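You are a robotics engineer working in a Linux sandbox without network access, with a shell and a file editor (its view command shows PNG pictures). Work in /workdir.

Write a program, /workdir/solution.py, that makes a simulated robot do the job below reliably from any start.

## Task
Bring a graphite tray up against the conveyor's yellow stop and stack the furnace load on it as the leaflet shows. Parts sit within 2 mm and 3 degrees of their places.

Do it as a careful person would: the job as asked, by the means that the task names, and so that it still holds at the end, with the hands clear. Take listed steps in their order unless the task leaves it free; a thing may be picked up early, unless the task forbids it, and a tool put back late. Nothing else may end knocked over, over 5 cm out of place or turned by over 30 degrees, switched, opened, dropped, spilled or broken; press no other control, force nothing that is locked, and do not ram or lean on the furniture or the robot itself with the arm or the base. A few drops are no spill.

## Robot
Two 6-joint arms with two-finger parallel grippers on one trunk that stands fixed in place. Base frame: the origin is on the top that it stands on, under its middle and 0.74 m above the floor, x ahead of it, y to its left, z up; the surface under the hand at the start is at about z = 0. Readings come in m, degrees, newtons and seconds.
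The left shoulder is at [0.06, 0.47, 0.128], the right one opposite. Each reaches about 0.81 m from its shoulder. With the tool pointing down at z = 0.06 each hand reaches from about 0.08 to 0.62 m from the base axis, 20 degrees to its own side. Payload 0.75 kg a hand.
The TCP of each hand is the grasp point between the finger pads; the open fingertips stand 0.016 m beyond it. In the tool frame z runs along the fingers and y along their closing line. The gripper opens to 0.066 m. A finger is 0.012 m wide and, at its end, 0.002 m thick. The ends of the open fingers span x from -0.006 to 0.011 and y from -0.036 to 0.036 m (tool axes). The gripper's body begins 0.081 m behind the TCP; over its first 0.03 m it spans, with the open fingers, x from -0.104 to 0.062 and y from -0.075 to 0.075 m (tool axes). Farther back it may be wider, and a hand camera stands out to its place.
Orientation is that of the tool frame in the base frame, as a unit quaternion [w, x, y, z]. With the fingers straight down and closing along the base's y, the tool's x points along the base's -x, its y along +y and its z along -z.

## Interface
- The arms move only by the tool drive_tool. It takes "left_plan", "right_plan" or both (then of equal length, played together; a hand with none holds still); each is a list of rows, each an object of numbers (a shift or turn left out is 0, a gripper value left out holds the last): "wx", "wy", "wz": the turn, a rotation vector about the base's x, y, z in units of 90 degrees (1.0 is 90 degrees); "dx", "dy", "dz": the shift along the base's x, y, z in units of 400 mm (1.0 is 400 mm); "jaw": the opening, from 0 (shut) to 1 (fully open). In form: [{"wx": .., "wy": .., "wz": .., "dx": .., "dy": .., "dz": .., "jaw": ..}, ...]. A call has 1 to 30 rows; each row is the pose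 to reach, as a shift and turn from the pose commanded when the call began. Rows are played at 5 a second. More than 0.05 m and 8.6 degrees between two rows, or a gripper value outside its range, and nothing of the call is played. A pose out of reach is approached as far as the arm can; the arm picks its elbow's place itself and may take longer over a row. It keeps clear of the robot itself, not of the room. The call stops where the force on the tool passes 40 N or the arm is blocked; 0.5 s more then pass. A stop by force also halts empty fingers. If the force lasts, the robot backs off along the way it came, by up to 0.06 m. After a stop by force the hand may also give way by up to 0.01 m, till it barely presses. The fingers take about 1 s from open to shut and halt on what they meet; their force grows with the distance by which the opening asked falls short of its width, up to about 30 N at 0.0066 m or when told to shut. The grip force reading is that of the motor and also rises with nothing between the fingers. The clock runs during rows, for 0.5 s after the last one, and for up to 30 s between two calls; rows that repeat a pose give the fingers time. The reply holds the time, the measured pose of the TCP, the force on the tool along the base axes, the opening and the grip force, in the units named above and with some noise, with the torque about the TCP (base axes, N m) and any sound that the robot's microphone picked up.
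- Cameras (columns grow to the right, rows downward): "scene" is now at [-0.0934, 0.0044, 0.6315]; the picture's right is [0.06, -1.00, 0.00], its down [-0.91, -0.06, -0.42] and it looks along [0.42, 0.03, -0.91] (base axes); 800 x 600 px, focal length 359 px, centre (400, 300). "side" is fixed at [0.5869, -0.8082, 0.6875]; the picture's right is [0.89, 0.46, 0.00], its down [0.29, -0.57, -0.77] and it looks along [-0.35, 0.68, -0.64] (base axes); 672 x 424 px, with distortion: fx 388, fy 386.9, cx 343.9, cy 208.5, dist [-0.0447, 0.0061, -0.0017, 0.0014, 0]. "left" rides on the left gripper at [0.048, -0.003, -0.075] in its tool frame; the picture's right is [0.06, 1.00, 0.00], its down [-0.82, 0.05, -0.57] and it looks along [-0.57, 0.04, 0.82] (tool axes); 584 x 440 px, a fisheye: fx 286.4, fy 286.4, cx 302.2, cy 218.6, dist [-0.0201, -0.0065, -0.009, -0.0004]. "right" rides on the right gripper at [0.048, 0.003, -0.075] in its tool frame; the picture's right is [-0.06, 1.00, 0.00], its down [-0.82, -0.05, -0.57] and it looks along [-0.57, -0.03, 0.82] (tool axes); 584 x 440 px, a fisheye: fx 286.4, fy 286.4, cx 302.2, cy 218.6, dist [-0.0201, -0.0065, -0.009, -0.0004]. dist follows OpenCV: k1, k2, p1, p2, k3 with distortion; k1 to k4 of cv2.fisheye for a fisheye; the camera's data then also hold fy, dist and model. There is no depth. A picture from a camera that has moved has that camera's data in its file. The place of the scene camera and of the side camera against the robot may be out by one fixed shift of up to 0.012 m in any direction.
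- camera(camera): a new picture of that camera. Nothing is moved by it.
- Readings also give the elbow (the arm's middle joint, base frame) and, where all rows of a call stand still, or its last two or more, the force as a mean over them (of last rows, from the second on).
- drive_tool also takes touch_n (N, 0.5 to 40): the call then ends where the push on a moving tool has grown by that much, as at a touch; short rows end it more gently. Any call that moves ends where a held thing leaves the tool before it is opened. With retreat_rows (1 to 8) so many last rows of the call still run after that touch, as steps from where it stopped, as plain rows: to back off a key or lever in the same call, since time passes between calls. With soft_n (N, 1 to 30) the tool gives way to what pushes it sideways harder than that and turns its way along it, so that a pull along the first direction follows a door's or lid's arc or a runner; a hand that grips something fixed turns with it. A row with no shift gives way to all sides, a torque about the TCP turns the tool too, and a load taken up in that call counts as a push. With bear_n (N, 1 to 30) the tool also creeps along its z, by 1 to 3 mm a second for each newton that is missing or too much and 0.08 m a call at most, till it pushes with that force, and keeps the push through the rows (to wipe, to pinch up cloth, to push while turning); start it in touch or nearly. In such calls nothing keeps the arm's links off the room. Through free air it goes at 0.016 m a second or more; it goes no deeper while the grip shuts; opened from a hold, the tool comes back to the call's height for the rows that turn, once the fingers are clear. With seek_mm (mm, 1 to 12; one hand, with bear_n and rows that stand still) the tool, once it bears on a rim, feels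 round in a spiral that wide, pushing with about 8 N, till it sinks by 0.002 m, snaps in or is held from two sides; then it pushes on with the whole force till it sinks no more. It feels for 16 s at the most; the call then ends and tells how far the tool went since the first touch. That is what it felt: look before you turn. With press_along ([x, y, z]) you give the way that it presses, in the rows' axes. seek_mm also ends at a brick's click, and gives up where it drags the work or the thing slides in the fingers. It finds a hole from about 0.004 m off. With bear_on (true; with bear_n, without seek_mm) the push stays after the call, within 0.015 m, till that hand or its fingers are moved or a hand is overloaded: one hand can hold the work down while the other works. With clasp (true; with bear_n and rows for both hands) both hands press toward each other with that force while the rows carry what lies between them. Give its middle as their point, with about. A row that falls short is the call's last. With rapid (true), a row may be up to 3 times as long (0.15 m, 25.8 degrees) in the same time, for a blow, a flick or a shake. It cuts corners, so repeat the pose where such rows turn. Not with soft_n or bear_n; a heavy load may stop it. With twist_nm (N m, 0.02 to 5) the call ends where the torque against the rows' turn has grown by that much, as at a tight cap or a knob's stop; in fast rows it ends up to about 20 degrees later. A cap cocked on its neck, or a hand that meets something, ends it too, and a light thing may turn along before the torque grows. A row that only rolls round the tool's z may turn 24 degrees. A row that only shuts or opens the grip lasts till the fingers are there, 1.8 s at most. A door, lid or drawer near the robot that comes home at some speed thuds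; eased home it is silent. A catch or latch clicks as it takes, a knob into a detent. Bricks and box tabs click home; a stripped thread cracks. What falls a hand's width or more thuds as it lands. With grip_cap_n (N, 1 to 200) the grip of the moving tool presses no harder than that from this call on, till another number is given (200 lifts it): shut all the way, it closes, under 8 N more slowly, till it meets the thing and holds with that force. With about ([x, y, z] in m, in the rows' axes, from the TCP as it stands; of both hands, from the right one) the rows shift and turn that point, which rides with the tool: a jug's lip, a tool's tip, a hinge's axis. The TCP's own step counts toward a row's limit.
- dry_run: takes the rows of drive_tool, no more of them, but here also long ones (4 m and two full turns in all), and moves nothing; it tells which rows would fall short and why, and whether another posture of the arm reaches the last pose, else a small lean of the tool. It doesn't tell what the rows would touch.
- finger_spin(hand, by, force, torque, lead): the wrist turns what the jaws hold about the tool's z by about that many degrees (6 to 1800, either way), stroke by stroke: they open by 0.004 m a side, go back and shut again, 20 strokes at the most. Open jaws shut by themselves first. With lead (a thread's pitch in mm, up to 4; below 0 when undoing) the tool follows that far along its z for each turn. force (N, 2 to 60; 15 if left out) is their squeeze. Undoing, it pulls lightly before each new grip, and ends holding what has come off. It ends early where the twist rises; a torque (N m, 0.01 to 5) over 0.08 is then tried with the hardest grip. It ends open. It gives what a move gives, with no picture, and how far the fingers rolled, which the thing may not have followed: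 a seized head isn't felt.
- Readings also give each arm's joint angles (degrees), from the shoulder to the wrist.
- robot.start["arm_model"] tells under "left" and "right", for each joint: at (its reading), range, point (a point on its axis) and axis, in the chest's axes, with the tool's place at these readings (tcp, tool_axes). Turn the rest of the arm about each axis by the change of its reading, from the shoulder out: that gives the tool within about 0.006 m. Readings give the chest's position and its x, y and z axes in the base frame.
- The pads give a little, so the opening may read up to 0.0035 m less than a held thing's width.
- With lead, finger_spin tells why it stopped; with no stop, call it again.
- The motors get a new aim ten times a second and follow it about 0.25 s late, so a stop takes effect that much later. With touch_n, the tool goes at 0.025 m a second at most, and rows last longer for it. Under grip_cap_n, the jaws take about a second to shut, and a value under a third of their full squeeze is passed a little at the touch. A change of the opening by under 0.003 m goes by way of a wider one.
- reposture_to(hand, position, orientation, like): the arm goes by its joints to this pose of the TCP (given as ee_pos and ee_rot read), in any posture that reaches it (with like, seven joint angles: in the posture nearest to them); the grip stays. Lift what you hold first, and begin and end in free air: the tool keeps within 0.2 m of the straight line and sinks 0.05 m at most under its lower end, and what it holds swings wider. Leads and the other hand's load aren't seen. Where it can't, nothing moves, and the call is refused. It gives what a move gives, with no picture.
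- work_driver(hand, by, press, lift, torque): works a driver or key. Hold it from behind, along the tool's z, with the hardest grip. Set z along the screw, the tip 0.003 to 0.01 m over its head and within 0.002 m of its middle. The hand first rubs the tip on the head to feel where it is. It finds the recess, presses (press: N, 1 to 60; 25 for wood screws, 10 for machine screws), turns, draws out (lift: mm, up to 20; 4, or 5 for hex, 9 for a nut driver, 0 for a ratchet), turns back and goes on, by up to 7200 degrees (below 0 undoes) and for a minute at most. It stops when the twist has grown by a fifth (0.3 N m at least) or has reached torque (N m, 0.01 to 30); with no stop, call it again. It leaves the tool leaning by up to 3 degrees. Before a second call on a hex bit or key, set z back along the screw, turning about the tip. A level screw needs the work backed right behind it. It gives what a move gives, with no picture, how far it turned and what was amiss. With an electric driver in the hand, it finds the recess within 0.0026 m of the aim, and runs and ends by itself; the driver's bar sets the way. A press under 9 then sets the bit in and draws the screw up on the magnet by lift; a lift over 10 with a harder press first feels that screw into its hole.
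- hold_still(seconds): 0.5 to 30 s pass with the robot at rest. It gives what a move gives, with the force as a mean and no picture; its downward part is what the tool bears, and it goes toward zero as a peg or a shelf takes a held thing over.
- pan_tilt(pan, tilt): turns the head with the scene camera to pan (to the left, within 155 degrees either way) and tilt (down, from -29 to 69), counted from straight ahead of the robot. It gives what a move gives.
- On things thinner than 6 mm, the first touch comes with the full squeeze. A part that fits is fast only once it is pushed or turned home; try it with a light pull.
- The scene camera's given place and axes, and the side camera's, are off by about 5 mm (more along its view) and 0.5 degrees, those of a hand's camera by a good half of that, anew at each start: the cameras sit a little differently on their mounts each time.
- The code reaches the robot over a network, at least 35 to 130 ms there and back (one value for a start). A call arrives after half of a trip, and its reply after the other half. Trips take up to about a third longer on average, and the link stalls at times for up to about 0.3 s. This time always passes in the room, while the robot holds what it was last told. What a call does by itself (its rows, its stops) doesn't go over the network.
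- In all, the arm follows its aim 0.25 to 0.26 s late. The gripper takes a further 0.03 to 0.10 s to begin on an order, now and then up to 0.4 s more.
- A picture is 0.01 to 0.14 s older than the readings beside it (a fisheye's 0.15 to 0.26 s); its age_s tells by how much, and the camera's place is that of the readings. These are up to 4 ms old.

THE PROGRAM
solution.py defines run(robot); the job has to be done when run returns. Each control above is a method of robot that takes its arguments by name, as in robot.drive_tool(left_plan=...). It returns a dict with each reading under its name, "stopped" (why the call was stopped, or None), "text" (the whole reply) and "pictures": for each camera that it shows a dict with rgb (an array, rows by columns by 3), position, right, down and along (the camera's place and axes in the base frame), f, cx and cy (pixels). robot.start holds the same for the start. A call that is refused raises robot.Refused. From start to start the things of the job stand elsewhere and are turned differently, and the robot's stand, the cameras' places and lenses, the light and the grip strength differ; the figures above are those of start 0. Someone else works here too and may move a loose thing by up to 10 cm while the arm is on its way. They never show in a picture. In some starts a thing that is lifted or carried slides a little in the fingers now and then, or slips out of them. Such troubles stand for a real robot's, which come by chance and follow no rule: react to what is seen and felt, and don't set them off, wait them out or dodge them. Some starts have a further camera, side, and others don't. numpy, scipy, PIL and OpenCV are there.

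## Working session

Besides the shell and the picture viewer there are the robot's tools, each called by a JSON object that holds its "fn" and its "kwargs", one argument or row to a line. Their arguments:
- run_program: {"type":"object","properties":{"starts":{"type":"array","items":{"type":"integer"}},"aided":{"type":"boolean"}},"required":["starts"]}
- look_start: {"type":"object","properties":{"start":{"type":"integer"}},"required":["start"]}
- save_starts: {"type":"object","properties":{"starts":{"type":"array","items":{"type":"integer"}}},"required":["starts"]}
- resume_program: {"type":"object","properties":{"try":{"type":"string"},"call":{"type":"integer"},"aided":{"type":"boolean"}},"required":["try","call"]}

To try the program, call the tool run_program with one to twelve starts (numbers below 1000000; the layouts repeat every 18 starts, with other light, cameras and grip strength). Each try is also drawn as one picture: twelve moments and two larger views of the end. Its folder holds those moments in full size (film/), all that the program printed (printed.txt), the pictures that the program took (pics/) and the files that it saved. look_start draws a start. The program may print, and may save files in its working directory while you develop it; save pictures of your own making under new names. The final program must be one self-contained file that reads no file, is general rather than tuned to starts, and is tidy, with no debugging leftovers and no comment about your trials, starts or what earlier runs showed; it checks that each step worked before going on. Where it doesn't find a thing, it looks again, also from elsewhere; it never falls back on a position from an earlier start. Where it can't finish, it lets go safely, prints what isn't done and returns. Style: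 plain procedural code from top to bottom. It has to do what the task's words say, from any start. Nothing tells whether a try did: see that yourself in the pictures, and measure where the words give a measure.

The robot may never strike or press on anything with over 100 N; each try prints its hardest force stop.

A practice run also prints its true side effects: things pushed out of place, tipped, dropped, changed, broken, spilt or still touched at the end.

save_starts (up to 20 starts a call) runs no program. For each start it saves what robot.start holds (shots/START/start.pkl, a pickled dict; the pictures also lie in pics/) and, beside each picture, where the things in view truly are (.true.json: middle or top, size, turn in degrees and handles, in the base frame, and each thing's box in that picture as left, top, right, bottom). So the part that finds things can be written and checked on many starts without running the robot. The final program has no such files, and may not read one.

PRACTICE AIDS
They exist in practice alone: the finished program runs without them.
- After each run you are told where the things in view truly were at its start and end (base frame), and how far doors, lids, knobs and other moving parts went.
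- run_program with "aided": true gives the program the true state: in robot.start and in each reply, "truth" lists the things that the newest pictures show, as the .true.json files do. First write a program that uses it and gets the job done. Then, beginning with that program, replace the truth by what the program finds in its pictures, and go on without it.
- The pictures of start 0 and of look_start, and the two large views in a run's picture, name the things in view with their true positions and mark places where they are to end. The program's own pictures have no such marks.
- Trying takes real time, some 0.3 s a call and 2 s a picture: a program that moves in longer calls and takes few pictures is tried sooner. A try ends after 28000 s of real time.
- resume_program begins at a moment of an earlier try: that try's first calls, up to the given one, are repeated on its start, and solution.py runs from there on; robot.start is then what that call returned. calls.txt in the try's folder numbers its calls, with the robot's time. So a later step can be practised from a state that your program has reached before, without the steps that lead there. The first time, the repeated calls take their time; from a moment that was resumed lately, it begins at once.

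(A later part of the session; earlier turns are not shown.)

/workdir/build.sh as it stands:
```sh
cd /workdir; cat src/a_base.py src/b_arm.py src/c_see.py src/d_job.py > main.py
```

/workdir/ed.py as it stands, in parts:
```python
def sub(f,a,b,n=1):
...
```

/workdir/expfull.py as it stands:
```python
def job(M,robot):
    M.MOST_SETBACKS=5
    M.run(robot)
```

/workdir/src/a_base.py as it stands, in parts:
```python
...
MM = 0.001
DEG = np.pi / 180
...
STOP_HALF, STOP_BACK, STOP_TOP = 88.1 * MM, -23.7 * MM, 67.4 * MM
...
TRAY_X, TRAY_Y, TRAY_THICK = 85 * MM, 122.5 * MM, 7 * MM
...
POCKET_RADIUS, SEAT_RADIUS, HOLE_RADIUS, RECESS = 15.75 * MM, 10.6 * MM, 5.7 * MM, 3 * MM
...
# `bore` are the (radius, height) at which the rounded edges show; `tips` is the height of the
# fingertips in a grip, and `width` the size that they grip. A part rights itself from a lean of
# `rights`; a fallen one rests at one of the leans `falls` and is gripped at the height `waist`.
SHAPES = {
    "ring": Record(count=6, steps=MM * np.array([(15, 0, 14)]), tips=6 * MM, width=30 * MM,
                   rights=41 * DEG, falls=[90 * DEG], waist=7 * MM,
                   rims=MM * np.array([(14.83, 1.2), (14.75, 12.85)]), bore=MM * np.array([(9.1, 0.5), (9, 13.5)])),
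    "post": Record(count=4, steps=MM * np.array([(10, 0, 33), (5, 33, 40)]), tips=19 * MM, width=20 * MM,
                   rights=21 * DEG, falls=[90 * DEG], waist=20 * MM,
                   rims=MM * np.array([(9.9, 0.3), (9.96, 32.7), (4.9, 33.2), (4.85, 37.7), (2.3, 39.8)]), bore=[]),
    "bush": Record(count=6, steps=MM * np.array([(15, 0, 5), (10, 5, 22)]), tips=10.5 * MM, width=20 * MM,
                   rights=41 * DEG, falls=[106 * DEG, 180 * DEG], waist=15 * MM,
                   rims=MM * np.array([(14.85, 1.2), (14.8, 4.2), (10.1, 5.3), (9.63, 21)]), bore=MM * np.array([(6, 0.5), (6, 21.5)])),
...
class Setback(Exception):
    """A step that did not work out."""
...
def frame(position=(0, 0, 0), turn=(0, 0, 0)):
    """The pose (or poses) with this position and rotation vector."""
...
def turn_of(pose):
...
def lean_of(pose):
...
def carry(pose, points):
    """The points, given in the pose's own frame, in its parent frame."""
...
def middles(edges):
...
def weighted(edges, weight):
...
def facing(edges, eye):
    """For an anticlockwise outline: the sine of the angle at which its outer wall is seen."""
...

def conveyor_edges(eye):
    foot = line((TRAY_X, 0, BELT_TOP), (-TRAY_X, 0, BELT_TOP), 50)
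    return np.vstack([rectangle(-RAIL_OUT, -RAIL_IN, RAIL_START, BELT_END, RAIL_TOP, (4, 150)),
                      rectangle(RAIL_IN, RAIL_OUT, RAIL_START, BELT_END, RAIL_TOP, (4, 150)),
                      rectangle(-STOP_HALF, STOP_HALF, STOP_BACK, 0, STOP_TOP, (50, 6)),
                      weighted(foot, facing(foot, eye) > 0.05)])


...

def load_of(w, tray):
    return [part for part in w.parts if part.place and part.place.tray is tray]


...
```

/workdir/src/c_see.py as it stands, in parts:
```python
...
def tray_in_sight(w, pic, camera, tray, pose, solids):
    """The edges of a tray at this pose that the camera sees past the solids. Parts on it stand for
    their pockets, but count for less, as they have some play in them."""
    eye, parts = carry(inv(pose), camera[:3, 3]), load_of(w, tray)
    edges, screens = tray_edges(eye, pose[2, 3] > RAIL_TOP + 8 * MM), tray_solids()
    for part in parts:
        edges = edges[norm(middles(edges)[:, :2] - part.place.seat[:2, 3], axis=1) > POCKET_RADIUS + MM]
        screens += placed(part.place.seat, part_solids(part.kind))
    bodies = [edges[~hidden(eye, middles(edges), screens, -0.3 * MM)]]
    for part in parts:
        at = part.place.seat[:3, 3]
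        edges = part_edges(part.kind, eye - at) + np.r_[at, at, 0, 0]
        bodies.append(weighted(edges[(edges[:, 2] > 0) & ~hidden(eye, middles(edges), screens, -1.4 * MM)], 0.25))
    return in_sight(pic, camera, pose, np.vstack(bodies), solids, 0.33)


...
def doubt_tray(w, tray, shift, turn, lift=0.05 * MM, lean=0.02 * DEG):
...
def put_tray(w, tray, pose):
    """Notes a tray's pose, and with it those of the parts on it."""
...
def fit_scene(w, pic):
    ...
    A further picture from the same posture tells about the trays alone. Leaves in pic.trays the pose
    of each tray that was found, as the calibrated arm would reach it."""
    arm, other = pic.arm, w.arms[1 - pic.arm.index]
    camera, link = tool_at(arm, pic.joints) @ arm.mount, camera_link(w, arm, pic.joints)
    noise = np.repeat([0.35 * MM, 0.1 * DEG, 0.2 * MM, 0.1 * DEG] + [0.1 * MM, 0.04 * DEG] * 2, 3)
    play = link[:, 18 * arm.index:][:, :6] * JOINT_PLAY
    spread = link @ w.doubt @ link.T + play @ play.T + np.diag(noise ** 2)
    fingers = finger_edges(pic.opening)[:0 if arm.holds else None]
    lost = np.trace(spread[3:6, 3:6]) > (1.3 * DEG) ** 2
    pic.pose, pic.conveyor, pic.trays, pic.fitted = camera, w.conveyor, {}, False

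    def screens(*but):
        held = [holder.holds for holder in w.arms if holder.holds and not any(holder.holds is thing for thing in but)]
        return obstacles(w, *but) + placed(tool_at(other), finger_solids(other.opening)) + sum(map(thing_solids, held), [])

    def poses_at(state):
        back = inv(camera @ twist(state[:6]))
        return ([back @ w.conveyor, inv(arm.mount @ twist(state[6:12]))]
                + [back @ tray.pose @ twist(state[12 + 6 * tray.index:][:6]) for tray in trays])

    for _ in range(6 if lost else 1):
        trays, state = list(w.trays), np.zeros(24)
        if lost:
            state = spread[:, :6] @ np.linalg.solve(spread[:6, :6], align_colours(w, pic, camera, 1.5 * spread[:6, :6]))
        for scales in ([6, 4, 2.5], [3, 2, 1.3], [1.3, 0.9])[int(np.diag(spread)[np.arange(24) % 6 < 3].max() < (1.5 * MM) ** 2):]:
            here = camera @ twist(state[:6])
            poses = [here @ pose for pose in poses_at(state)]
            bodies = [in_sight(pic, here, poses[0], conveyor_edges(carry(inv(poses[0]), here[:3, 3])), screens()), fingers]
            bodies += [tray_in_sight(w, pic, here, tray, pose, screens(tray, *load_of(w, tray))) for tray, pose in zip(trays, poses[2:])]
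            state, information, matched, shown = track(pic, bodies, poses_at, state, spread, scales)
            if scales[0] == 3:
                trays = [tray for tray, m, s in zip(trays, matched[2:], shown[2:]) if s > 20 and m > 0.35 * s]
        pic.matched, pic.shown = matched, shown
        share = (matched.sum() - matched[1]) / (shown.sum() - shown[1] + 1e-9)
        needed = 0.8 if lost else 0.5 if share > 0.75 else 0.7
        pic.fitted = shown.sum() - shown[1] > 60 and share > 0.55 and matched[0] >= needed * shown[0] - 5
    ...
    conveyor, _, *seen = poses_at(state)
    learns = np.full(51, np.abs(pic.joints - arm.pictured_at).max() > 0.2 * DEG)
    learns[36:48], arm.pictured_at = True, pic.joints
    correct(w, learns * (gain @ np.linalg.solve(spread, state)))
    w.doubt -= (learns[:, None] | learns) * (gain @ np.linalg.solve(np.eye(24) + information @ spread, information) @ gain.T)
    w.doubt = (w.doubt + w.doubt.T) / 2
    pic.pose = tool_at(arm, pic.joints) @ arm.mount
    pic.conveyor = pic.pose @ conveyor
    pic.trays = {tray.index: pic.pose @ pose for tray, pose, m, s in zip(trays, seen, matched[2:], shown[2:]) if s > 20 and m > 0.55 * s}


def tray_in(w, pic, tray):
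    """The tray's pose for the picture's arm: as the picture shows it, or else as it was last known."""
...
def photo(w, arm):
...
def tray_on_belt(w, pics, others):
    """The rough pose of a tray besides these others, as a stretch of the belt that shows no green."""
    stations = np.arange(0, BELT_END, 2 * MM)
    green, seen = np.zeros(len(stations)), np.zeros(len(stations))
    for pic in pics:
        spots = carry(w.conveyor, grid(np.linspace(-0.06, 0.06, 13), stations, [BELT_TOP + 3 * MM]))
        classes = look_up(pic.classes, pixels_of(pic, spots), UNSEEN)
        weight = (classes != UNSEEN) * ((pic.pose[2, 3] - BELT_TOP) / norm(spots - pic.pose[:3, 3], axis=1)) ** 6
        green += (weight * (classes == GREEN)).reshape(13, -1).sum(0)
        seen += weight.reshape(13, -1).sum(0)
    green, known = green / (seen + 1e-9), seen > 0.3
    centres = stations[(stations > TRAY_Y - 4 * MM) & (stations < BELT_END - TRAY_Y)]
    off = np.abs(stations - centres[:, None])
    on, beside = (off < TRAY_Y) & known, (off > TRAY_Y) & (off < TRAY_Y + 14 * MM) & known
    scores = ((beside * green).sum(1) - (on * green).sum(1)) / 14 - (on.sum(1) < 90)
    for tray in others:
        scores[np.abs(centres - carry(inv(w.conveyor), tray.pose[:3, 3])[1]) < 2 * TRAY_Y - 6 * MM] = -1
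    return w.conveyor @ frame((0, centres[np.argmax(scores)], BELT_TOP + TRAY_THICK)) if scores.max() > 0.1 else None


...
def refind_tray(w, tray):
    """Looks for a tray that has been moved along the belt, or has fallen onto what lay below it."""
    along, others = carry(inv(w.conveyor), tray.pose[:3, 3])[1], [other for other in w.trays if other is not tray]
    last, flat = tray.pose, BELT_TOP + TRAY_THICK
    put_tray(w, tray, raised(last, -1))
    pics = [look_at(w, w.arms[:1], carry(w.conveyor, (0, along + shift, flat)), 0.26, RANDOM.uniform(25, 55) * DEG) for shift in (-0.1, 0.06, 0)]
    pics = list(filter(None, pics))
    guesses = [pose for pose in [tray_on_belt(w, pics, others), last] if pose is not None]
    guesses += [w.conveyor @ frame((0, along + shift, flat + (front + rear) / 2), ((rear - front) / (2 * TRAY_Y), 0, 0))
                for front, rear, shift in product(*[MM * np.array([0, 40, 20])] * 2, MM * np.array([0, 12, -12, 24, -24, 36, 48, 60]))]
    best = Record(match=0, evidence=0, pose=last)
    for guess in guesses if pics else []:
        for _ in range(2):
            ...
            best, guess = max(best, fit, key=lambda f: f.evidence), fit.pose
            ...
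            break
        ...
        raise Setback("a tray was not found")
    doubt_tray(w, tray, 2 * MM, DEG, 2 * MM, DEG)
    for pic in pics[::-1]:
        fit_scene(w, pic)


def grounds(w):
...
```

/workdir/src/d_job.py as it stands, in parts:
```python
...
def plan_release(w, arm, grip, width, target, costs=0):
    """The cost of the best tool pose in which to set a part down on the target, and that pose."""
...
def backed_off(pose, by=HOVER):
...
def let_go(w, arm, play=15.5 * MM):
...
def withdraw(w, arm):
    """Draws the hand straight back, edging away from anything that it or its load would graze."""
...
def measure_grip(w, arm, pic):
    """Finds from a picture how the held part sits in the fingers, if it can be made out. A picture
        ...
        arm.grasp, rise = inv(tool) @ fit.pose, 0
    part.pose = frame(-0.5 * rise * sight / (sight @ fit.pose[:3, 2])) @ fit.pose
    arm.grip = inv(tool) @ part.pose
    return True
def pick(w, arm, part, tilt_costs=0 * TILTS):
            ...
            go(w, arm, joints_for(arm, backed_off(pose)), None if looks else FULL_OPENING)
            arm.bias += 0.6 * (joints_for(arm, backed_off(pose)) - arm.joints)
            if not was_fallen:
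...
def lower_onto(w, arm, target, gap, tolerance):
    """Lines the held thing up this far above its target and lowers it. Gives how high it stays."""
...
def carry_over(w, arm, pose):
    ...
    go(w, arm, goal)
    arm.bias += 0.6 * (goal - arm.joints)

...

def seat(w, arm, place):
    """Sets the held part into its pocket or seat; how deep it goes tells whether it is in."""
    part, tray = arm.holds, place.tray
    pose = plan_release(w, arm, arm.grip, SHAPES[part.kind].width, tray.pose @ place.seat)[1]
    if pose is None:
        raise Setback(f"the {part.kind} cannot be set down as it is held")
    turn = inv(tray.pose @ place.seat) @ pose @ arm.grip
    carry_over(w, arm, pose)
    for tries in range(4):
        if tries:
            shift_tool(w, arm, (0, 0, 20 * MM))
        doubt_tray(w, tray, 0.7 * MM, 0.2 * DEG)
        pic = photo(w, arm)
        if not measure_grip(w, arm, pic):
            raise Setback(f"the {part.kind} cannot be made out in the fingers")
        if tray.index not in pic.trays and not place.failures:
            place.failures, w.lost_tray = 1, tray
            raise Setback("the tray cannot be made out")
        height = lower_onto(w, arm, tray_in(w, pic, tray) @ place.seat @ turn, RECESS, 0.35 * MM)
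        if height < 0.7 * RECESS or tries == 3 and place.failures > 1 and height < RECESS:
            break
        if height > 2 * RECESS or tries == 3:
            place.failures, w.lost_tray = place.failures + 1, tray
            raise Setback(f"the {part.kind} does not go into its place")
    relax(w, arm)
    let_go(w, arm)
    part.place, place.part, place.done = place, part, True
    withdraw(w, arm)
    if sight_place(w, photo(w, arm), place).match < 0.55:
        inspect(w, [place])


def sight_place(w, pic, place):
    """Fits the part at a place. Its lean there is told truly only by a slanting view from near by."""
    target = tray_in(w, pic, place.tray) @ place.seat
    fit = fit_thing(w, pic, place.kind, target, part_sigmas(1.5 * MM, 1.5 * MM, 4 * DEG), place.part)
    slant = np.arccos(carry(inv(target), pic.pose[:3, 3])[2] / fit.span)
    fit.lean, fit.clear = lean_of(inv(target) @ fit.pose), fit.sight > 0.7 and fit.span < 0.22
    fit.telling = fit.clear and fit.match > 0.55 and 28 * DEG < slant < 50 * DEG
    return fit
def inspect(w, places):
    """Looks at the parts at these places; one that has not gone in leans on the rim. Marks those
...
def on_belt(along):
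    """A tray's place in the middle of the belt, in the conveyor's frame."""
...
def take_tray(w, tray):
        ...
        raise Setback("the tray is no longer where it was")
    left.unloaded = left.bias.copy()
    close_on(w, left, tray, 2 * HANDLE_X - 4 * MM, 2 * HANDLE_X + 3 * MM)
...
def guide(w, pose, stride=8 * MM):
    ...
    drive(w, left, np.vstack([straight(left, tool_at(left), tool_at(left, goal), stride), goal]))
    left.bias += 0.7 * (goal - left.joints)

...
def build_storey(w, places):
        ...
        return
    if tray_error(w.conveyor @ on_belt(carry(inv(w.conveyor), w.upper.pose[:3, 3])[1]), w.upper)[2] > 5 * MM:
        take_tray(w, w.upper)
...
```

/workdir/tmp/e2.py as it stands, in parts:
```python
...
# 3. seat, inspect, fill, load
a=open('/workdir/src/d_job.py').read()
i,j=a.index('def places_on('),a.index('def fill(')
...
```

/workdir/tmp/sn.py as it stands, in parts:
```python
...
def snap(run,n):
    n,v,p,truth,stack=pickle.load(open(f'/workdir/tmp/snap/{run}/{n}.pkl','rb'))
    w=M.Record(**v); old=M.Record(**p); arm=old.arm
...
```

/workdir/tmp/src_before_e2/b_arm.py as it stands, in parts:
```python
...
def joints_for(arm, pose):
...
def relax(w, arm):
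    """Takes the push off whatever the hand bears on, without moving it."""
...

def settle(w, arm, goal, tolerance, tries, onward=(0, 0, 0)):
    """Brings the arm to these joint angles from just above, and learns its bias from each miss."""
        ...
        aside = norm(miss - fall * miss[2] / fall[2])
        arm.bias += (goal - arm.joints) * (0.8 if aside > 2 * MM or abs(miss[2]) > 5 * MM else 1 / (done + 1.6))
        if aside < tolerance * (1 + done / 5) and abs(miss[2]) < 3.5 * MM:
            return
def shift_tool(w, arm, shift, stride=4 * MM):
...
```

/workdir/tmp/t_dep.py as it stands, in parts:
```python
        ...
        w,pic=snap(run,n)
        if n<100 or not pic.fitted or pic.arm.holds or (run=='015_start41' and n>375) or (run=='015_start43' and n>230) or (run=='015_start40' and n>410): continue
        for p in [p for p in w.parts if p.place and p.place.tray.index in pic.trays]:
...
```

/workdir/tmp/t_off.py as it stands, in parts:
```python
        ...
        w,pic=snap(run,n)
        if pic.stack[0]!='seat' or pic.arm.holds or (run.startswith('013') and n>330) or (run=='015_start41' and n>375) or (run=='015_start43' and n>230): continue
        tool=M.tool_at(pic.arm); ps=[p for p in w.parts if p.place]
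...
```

```bash
cd /workdir && cat > tmp/e4.py <<'EOF'
import sys; sys.path.insert(0,'/workdir')
from ed import sub
A,B,C,D='a_base.py','b_arm.py','c_see.py','d_job.py'
sub(A,'''# fingertips in a grip, and `width` the size that they grip. A part rights itself from a lean of
# `rights`; a fallen one rests at one of the leans `falls` and is gripped at the height `waist`.''',
'''# fingertips in a grip, and `width` the size that they grip. Between the fingers, blur makes a part
# look nearer by `looms`. It rights itself from a lean of `rights`; a fallen one rests at one of
# the leans `falls` and is gripped at the height `waist`.''')
sub(A,"tips=6 * MM, width=30 * MM,\n                   rights","tips=6.7 * MM, width=30 * MM,\n                   looms=1.4 * MM, rights")
sub(A,"tips=19 * MM, width=20 * MM,\n                   rights","tips=19 * MM, width=20 * MM,\n                   looms=0.5 * MM, rights")
sub(A,"tips=10.5 * MM, width=20 * MM,\n                   rights","tips=10.5 * MM, width=20 * MM,\n                   looms=0.9 * MM, rights")
sub(A,'''def conveyor_edges(eye):
''','''def conveyor_edges(eye, trays=()):
    """The stop's foot shows only while no tray lies near it."""
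''')
sub(A,"weighted(foot, facing(foot, eye) > 0.05)])","weighted(foot, (facing(foot, eye) > 0.05) * all(y > TRAY_Y + 12 * MM for y in trays))])")
sub(A,"def conveyor_edges(eye, trays=()):","def conveyor_edges(eye, trays_at=()):")
sub(A,"for y in trays))","for y in trays_at))")
sub(C,"conveyor_edges(carry(inv(poses[0]), here[:3, 3]))","conveyor_edges(carry(inv(poses[0]), here[:3, 3]), trays_at)")
sub(C,'''    lost = np.trace(''','''    trays_at = [along_belt(w, tray.pose) for tray in w.trays]
    lost = np.trace(''')
sub(A,'''def load_of(w, tray):''','''def along_belt(w, pose):
    return carry(inv(w.conveyor), pose[:3, 3])[1]


def load_of(w, tray):''')
sub(C,"carry(inv(w.conveyor), tray.pose[:3, 3])[1]","along_belt(w, tray.pose)",2)
sub(D,"carry(inv(w.conveyor), w.upper.pose[:3, 3])[1]","along_belt(w, w.upper.pose)")
sub(C,'''    for part in parts:
        edges = edges[norm(''','''    if along_belt(w, pose) < TRAY_Y + 3 * MM and pose[2, 3] < STOP_TOP:
        edges = edges[middles(edges)[:, 1] > MM - TRAY_Y]
    for part in parts:
        edges = edges[norm(''')
sub(C,'''    """The edges of a tray at this pose that the camera sees past the solids. Parts on it stand for
    their pockets, but count for less, as they have some play in them."""''','''    """The edges of a tray at this pose that the camera sees past the solids and out of the stop's
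    shadow. Parts on it stand for their pockets, but count for less, as they have play in them."""''')
sub(C,"if s > 20 and m > 0.55 * s}","if s > 30 and m > 0.5 * s}")
sub(C,'''    doubt_tray(w, tray, 2 * MM, DEG, 2 * MM, DEG)
    for pic in pics[::-1]:''','''    doubt_tray(w, tray, 2 * MM, DEG, 2 * MM, DEG)
    if abs(best.pose[2, 3] - flat) < 2.5 * MM and lean_of(best.pose) < 2 * DEG:
        put_tray(w, tray, frame(np.r_[best.pose[:2, 3], flat], turn_of(best.pose) * (0, 0, 1)))
        doubt_tray(w, tray, 2 * MM, DEG)
    for pic in pics[::-1]:''')
sub(B,'''        arm.bias += (goal - arm.joints) * (0.8 if aside > 2 * MM or abs(miss[2]) > 5 * MM else 1 / (done + 1.6))
''','''        learn_bias(arm, goal, 0.8 if aside > 2 * MM or abs(miss[2]) > 5 * MM else 1 / (done + 1.6))
''')
sub(B,'''def settle(w, arm''','''def learn_bias(arm, goal, share):
    arm.bias = np.clip(arm.bias + share * (goal - arm.joints), -4 * DEG, 4 * DEG)


def settle(w, arm''')
sub(D,"arm.bias += 0.6 * (joints_for(arm, backed_off(pose)) - arm.joints)","learn_bias(arm, joints_for(arm, backed_off(pose)), 0.6)")
sub(D,"arm.bias += 0.6 * (goal - arm.joints)","learn_bias(arm, goal, 0.6)")
sub(D,"left.bias += 0.7 * (goal - left.joints)","learn_bias(left, goal, 0.7)")
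sub(D,"left.bias.copy()","left.bias")
sub(D,"    part.pose = frame(-0.5 * rise * sight / (sight @ fit.pose[:3, 2])) @ fit.pose\n",
      "    part.pose = frame(SHAPES[part.kind].looms * tool[:3, 2] - 0.5 * rise * sight / (sight @ fit.pose[:3, 2])) @ fit.pose\n")
a=open('/workdir/src/d_job.py').read()
i,j=a.index('def seat('),a.index('def sight_place(')
a=a[:i]+'''def seat(w, arm, place):
    """Sets the held part into its pocket or seat. If it lands on the rim it stays high, or turns in
    the fingers so that it leans away from that side; then it is lifted and tried again."""
    part, tray, shape = arm.holds, place.tray, SHAPES[place.kind]
    turn, nudge = np.eye(4), np.zeros(3)
    for tries in range(5):
        same_way = bool(tries) * (24 - np.abs(np.arange(48) - 24))
        pose = plan_release(w, arm, arm.grip, shape.width, tray.pose @ place.seat @ turn, same_way)[1]
        if pose is None:
            raise Setback(f"the {part.kind} cannot be set down as it is held")
        turn = inv(tray.pose @ place.seat) @ pose @ arm.grip
        carry_over(w, arm, pose)
        doubt_tray(w, tray, 0.7 * MM, 0.2 * DEG)
        pic = photo(w, arm)
        if not measure_grip(w, arm, pic):
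            raise Setback(f"the {part.kind} cannot be made out in the fingers")
        if tray.index not in pic.trays and not place.failures:
            place.failures, w.lost_tray = 1, tray
            raise Setback("the tray cannot be made out")
        height = lower_onto(w, arm, frame(nudge) @ tray_in(w, pic, tray) @ place.seat @ turn, RECESS, 0.35 * MM)
        measure_grip(w, arm, photo(w, arm))
        lean = part.pose[:3, 2] - tray.pose[:3, 2]
        if height + shape.steps[0, 0] * norm(lean) < RECESS * (0.5 + 0.05 * tries * (1 + place.failures)):
            break
        if height > 2 * RECESS or tries == 4:
            place.failures, w.lost_tray = place.failures + 1, tray
            raise Setback(f"the {part.kind} does not go into its place")
        if norm(lean) > 3 * DEG:
            nudge += 0.8 * MM * lean / norm(lean)
        shift_tool(w, arm, (0, 0, 20 * MM))
    relax(w, arm)
    let_go(w, arm)
    part.place, place.part, place.done = place, part, True
    withdraw(w, arm)
    if sight_place(w, photo(w, arm), place).match < 0.55:
        inspect(w, [place])


'''+a[j:]
open('/workdir/src/d_job.py','w').write(a)
EOF
python3 tmp/e4.py; sh build.sh; python3 tmp/t_tr.py 015_start43 015_start40 | awk 'NR%3==0' | cut -c1-150; cat > tmp/t_ref.py <<'EOF'
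from sn import *
for run,ns in (('015_start43',(233,235,237)),('015_start41',(383,385,387)),('015_start40',(412,414,416))):
    w,pic=snap(run,ns[-1]); pics=[snap(run,n)[1] for n in ns]
    for p in pics: p.arm=w.arms[0]
    it=iter(pics); M.look_at=lambda *a:next(it)
    M.put_tray(w,w.lower,w.conveyor@M.on_belt(.16))
    M.refind_tray(w,w.lower); p=inv(w.conveyor)@w.lower.pose; print(p[:3,3]*1000,np.degrees(M.turn_of(p)))
EOF
python3 tmp/t_ref.py
```

```text
43 80 sight_t 0 old 0.80/151 | 0.78/146 [-0.4  0.2]   | 0.80/151 [-0.4  0.1]   |   -                    |   -                    0.10
43 99 seat    0 old 0.79/136 | 0.80/136 [-0.6  1.2]   | 0.80/136 [-0.6  1.7]   |   -                    |   -                    0.15
43 123 seat    1 old 0.82/140 | 0.80/152 [-0.3  0.8]   | 0.80/152 [-0.3  1.1]   |   -                    |   -                    0.13
43 156 seat    2 old 0.80/112 | 0.82/126 [-0.6  1.3]   | 0.82/125 [-0.6  1.9]   |   -                    |   -                    0.18
43 186 seat    4 old 0.78/152 | 0.81/174 [-0.   1.8]   | 0.81/174 [-0.1  2.7]   |   -                    |   -                    0.15
43 223 seat    5 old 0.00/  0 | 0.74/145 [0.4 0.3]     | 0.74/145 [0.4 0.4]     |   -                    |   -                    0.15
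43 237 look_at 5 old 0.00/  0 | 0.88/193 [-0.1  0.5]   | 0.88/193 [-0.1  0.5]   |   -                    |   -                    0.17
43 247 pick    5 old 0.00/  0 |   -                    |   -                    |   -                    |   -                    0.12
43 260 look_at 6 old 0.55/143 | 0.80/142 [0.2 0.6]     | 0.80/142 [0.2 0.6]     |   -                    |   -                    0.21
43 266 look_at 6 old 0.00/  0 | 0.80/156 [-0.2  0.7]   | 0.80/156 [-0.2  0.7]   |   -                    |   -                    0.14
43 273 look_at 5 old 0.74/196 | 0.84/212 [-0.1  0.4]   | 0.84/212 [-0.1  0.4]   |   -                    |   -                    0.14
43 279 look_at 5 old 0.75/231 | 0.84/233 [-0.1  0.5]   | 0.84/233 [-0.1  0.5]   |   -                    |   -                    0.18
43 285 pick    5 old 0.57/144 | 0.80/129 [0.1 0.5]     | 0.80/129 [0.1 0.5]     |   -                    |   -                    0.15
40 75 sight_t 0 old 0.82/157 |   -                    | 0.82/157 [-0.6  0.3]   |   -                    |   -                    0.10
40 81 sight_t 0 old 0.81/157 |   -                    | 0.81/157 [-0.7  0.2]   |   -                    |   -                    0.13
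40 99 pick    0 old 0.00/  0 |   -                    |   -                    |   -                    |   -                    0.09
40 110 seat    0 old 0.90/127 | 0.90/131 [-0.3  0.1]   | 0.90/131 [-0.4 -0.3]   |   -                    |   -                    0.09
40 142 seat    1 old 0.82/115 | 0.82/115 [-0.2  0.7]   | 0.82/115 [-0.2  0.8]   |   -                    | 0.52/126 [-0.2 58.8]   0.20
40 179 look_at 1 old 0.00/  0 | 0.86/247 [-0.1  1.9]   | 0.86/247 [-0.1  2. ]   |   -                    |   -                    0.17
40 185 pick    1 old 0.00/  0 |   -                    |   -                    |   -                    |   -                    0.10
40 199 look_at 1 old 0.91/104 | 0.90/ 62 [-0.3  1.7]   | 0.90/ 62 [-0.3  1.8]   |   -                    |   -                    0.08
40 226 seat    2 old 0.90/237 | 0.86/215 [0.1 1.3]     | 0.86/215 [0.1 1.4]     |   -                    |   -                    0.10
40 260 seat    3 old 0.85/109 | 0.84/128 [0.2 1.5]     | 0.84/128 [0.2 2.3]     |   -                    |   -                    0.13
40 290 seat    5 old 0.80/118 | 0.78/129 [-0.5  1.7]   | 0.78/129 [-0.5  1.7]   |   -                    |   -                    0.12
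40 314 look_at 6 old 0.78/ 80 | 0.71/129 [-0.3  1.9]   | 0.71/128 [-0.3  2.3]   |   -                    |   -                    0.19
40 321 pick    6 old 0.90/104 | 0.88/ 87 [0.2 1.6]     | 0.88/ 86 [0.2 1.7]     |   -                    |   -                    0.15
40 331 pick    6 old 0.70/ 25 | 0.83/ 42 [0.4 1.1]     | 0.83/ 41 [0.3 2.7]     |   -                    |   -                    0.14
40 367 pick    7 old 0.00/  0 |   -                    |   -                    |   -                    |   -                    0.14
40 378 seat    7 old 0.77/ 62 | 0.77/ 83 [0.1 0.9]     | 0.77/ 83 [0.1 0.9]     |   - 0.44               |   -                    0.22
40 396 seat    7 old 0.79/ 79 | 0.78/ 94 [0.1 0.8]     | 0.77/ 95 [0.1 0.9]     |   -                    |   -                    0.15
40 414 look_at 7 old 0.00/  0 | 0.83/168 [-0.1  1.5]   | 0.84/168 [-0.1  1.6]   |   - 0.43               |   -                    0.13
40 421 descend 7 old 0.00/  0 |   -                    |   -                    |   -                    |   -                    0.10
40 438 seat    8 old 0.82/ 98 | 0.84/120 [0.3 0.6]     | 0.84/120 [0.3 0.6]     | 0.54/142 [ 0.2 10.5]   |   -                    0.20
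40 473 seat    9 old 0.74/ 75 | 0.80/ 97 [0.2 2. ]     | 0.80/ 97 [0.3 2. ]     | 0.56/ 82 [ 2.3 11.2]   |   -                    0.16
40 486 look_at 10 old 0.63/ 58 | 0.65/110 [-0.3  1.8]   | 0.65/110 [-0.3  2.2]   |   -                    |   -                    0.23
40 492 look_at 10 old 0.68/135 | 0.72/195 [-0.6  1.5]   | 0.72/195 [-0.6  1.6]   |   -                    |   -                    0.20
40 501 look_at 10 old 0.82/ 97 | 0.80/125 [-0.2  1.5]   | 0.80/125 [-0.2  1.7]   |   -                    |   -                    0.25
40 513 sight_t 10 old 0.00/  0 |   -                    | 0.82/105 [-0.4  0.6]   |   -                    |   -                    0.21
[ -0.05 123.12  53.04] [-0.01  0.    0.01]
[  0.93 122.65  53.06] [ 0.02 -0.    0.03]
[ -0.04 124.24  52.96] [ 0.01  0.01 -0.6 ]
```

```bash
cd /workdir && grep -n "photo right" runs/015_start40/log.txt | sed -n 12,22p | cut -c1-120; python3 - <<'EOF'
from ed import sub
C='c_see.py'
sub(C,"if s > 30 and m > 0.5 * s}","if s > 30 and m > 0.58 * s}")
sub(C,"    for _ in range(6 if lost else 1):\n","    sure = np.diag(spread)[np.arange(24) % 6 < 3].max() < (1.5 * MM) ** 2\n    for tries in range(6 if lost else 1 + sure):\n")
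sub(C,"[int(np.diag(spread)[np.arange(24) % 6 < 3].max() < (1.5 * MM) ** 2):]","[int(sure and not tries):]")
EOF
sh mk.sh expfull.py;  python3 tmp/t_tr.py 015_start40 | grep sight_t | cut -c1-150
```

```text
57:[52 124s] photo right True off [-0.9  2.8  2.3] [0.97 0.78 0.92] [160  77 210] {0: (([  2.75, 130.48,  76.05]), ([-0.
60:[60 140s] photo right True off [-0.9  2.7  3.4] [0.97 0.79 0.86] [219  77 120] {0: (([ -0.44, 128.72,  52.34]), ([0.0
66:[64 147s] photo right True off [0.  2.5 0.9] [0.95 0.72 0.79] [211  77 143] {0: (([ -0.46, 128.42,  52.58]), ([-0.03,
72:[71 163s] photo right True off [1.1 4.1 2. ] [0.95 0.71 0.82] [214  77 147] {0: (([ -0.55, 128.3 ,  52.59]), ([-0.02,
74:[73 165s] photo right True off [1.2 4.3 2. ] [0.96 0.71 0.81] [213  77 156] {0: (([ -0.5 , 125.08,  52.58]), ([-0.01,
76:[75 167s] photo right True off [1.2 4.3 2. ] [0.96 0.68 0.82] [212  77 156] {0: (([ -0.54, 123.  ,  52.57]), ([-0.01,
78:[77 168s] photo right True off [1.2 4.4 2. ] [0.97 0.7  0.82] [212  77 156] {0: (([ -0.65, 122.87,  52.58]), ([-0.  ,
80:[79 170s] photo right True off [1.3 4.5 2. ] [0.96 0.7  0.81] [212  77 156] {0: (([ -0.66, 122.85,  52.58]), ([0.01, 
82:[81 172s] photo right True off [1.3 4.5 1.9] [0.96 0.7  0.81] [212  77 156] {0: (([ -0.65, 122.88,  52.58]), ([0.01, 
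84:[84 177s] photo right True off [1.4 4.6 1.8] [0.96 0.71 0.8 ] [212  77 157] {0: (([ -0.61, 122.85,  52.58]), ([0.02, 
123:[121 276s] photo right True off [ 0.4 -1.1 -0. ] [0.79 0.8 ] [143  77] {}
40 75 sight_t 0 old 0.82/157 |   -                    | 0.82/157 [-0.6  0.3]   |   -                    |   -                    0.11
40 77 sight_t 0 old 0.82/157 |   -                    | 0.81/157 [-0.7  0.2]   |   -                    |   -                    0.14
40 79 sight_t 0 old 0.81/157 |   -                    | 0.81/157 [-0.7  0.2]   |   -                    |   -                    0.15
40 81 sight_t 0 old 0.81/157 |   -                    | 0.81/157 [-0.7  0.2]   |   -                    |   -                    0.14
40 84 sight_t 0 old 0.80/157 |   -                    | 0.80/156 [-0.6  0.2]   |   -                    |   -                    0.12
40 504 sight_t 10 old 0.71/ 54 | 0.81/105 [-0.3  1.8]   | 0.81/105 [-0.3  1.9]   |   -                    |   -                    0.20
40 511 sight_t 10 old 0.56/ 41 | 0.77/106 [-0.2 -2. ]   | 0.82/105 [-0.4  1.8]   |   -                    |   -                    0.15
40 513 sight_t 10 old 0.00/  0 |   -                    | 0.82/105 [-0.4  0.6]   |   -                    |   -                    0.16
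```

```bash
cd /workdir; ls; wc -l src/*.py main.py; cat mk.sh build.sh expfull.py; ls runs | tail -20
```

```text
__pycache__
build.sh
dbg.py
devlib.py
ed.py
exp1.py
exp2.py
exp3.py
exp4.py
expfull.py
frozen
geo.py
hooks.py
kin.py
main.py
mk.sh
mont.py
pics
replay.py
runs
shots
solution.py
src
start0
tmp
vis.py
   370 src/a_base.py
   298 src/b_arm.py
   685 src/c_see.py
   687 src/d_job.py
  2040 main.py
  4080 total
# usage: mk.sh experiment.py  -> solution.py that runs a frozen copy of main.py with logging
cd /workdir; sh build.sh; n=$(date +%H%M%S); mkdir -p frozen/$n; cp main.py hooks.py dbg.py frozen/$n/; cp $1 frozen/$n/exp.py
cat > solution.py <<EOT
import os; os.environ['OMP_NUM_THREADS']='1'; os.environ['OPENBLAS_NUM_THREADS']='1'
import sys, traceback; sys.path.insert(0,'/workdir/frozen/$n')
import main, hooks, dbg, exp, cv2
cv2.setNumThreads(1)
def run(robot):
    r=dbg.Tap(robot); out=sys.stdout; sys.stdout=open('log.txt','w'); hooks.install(main,r)
    try: exp.job(main,r)
    except Exception: traceback.print_exc(file=sys.stdout)
    sys.stdout.close(); sys.stdout=out
    print(''.join(l[:150] for l in open('log.txt').readlines()[-2:]))
EOT
cd /workdir; cat src/a_base.py src/b_arm.py src/c_see.py src/d_job.py > main.py
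def job(M,robot):
    M.MOST_SETBACKS=5
    M.run(robot)
010_start5
011_start1
011_start4
011_start5
012_start36
012_start40
012_start41
012_start43
013_start36
013_start40
013_start41
013_start43
014_start36
014_start40
014_start41
014_start43
015_start36
015_start40
015_start41
015_start43
```

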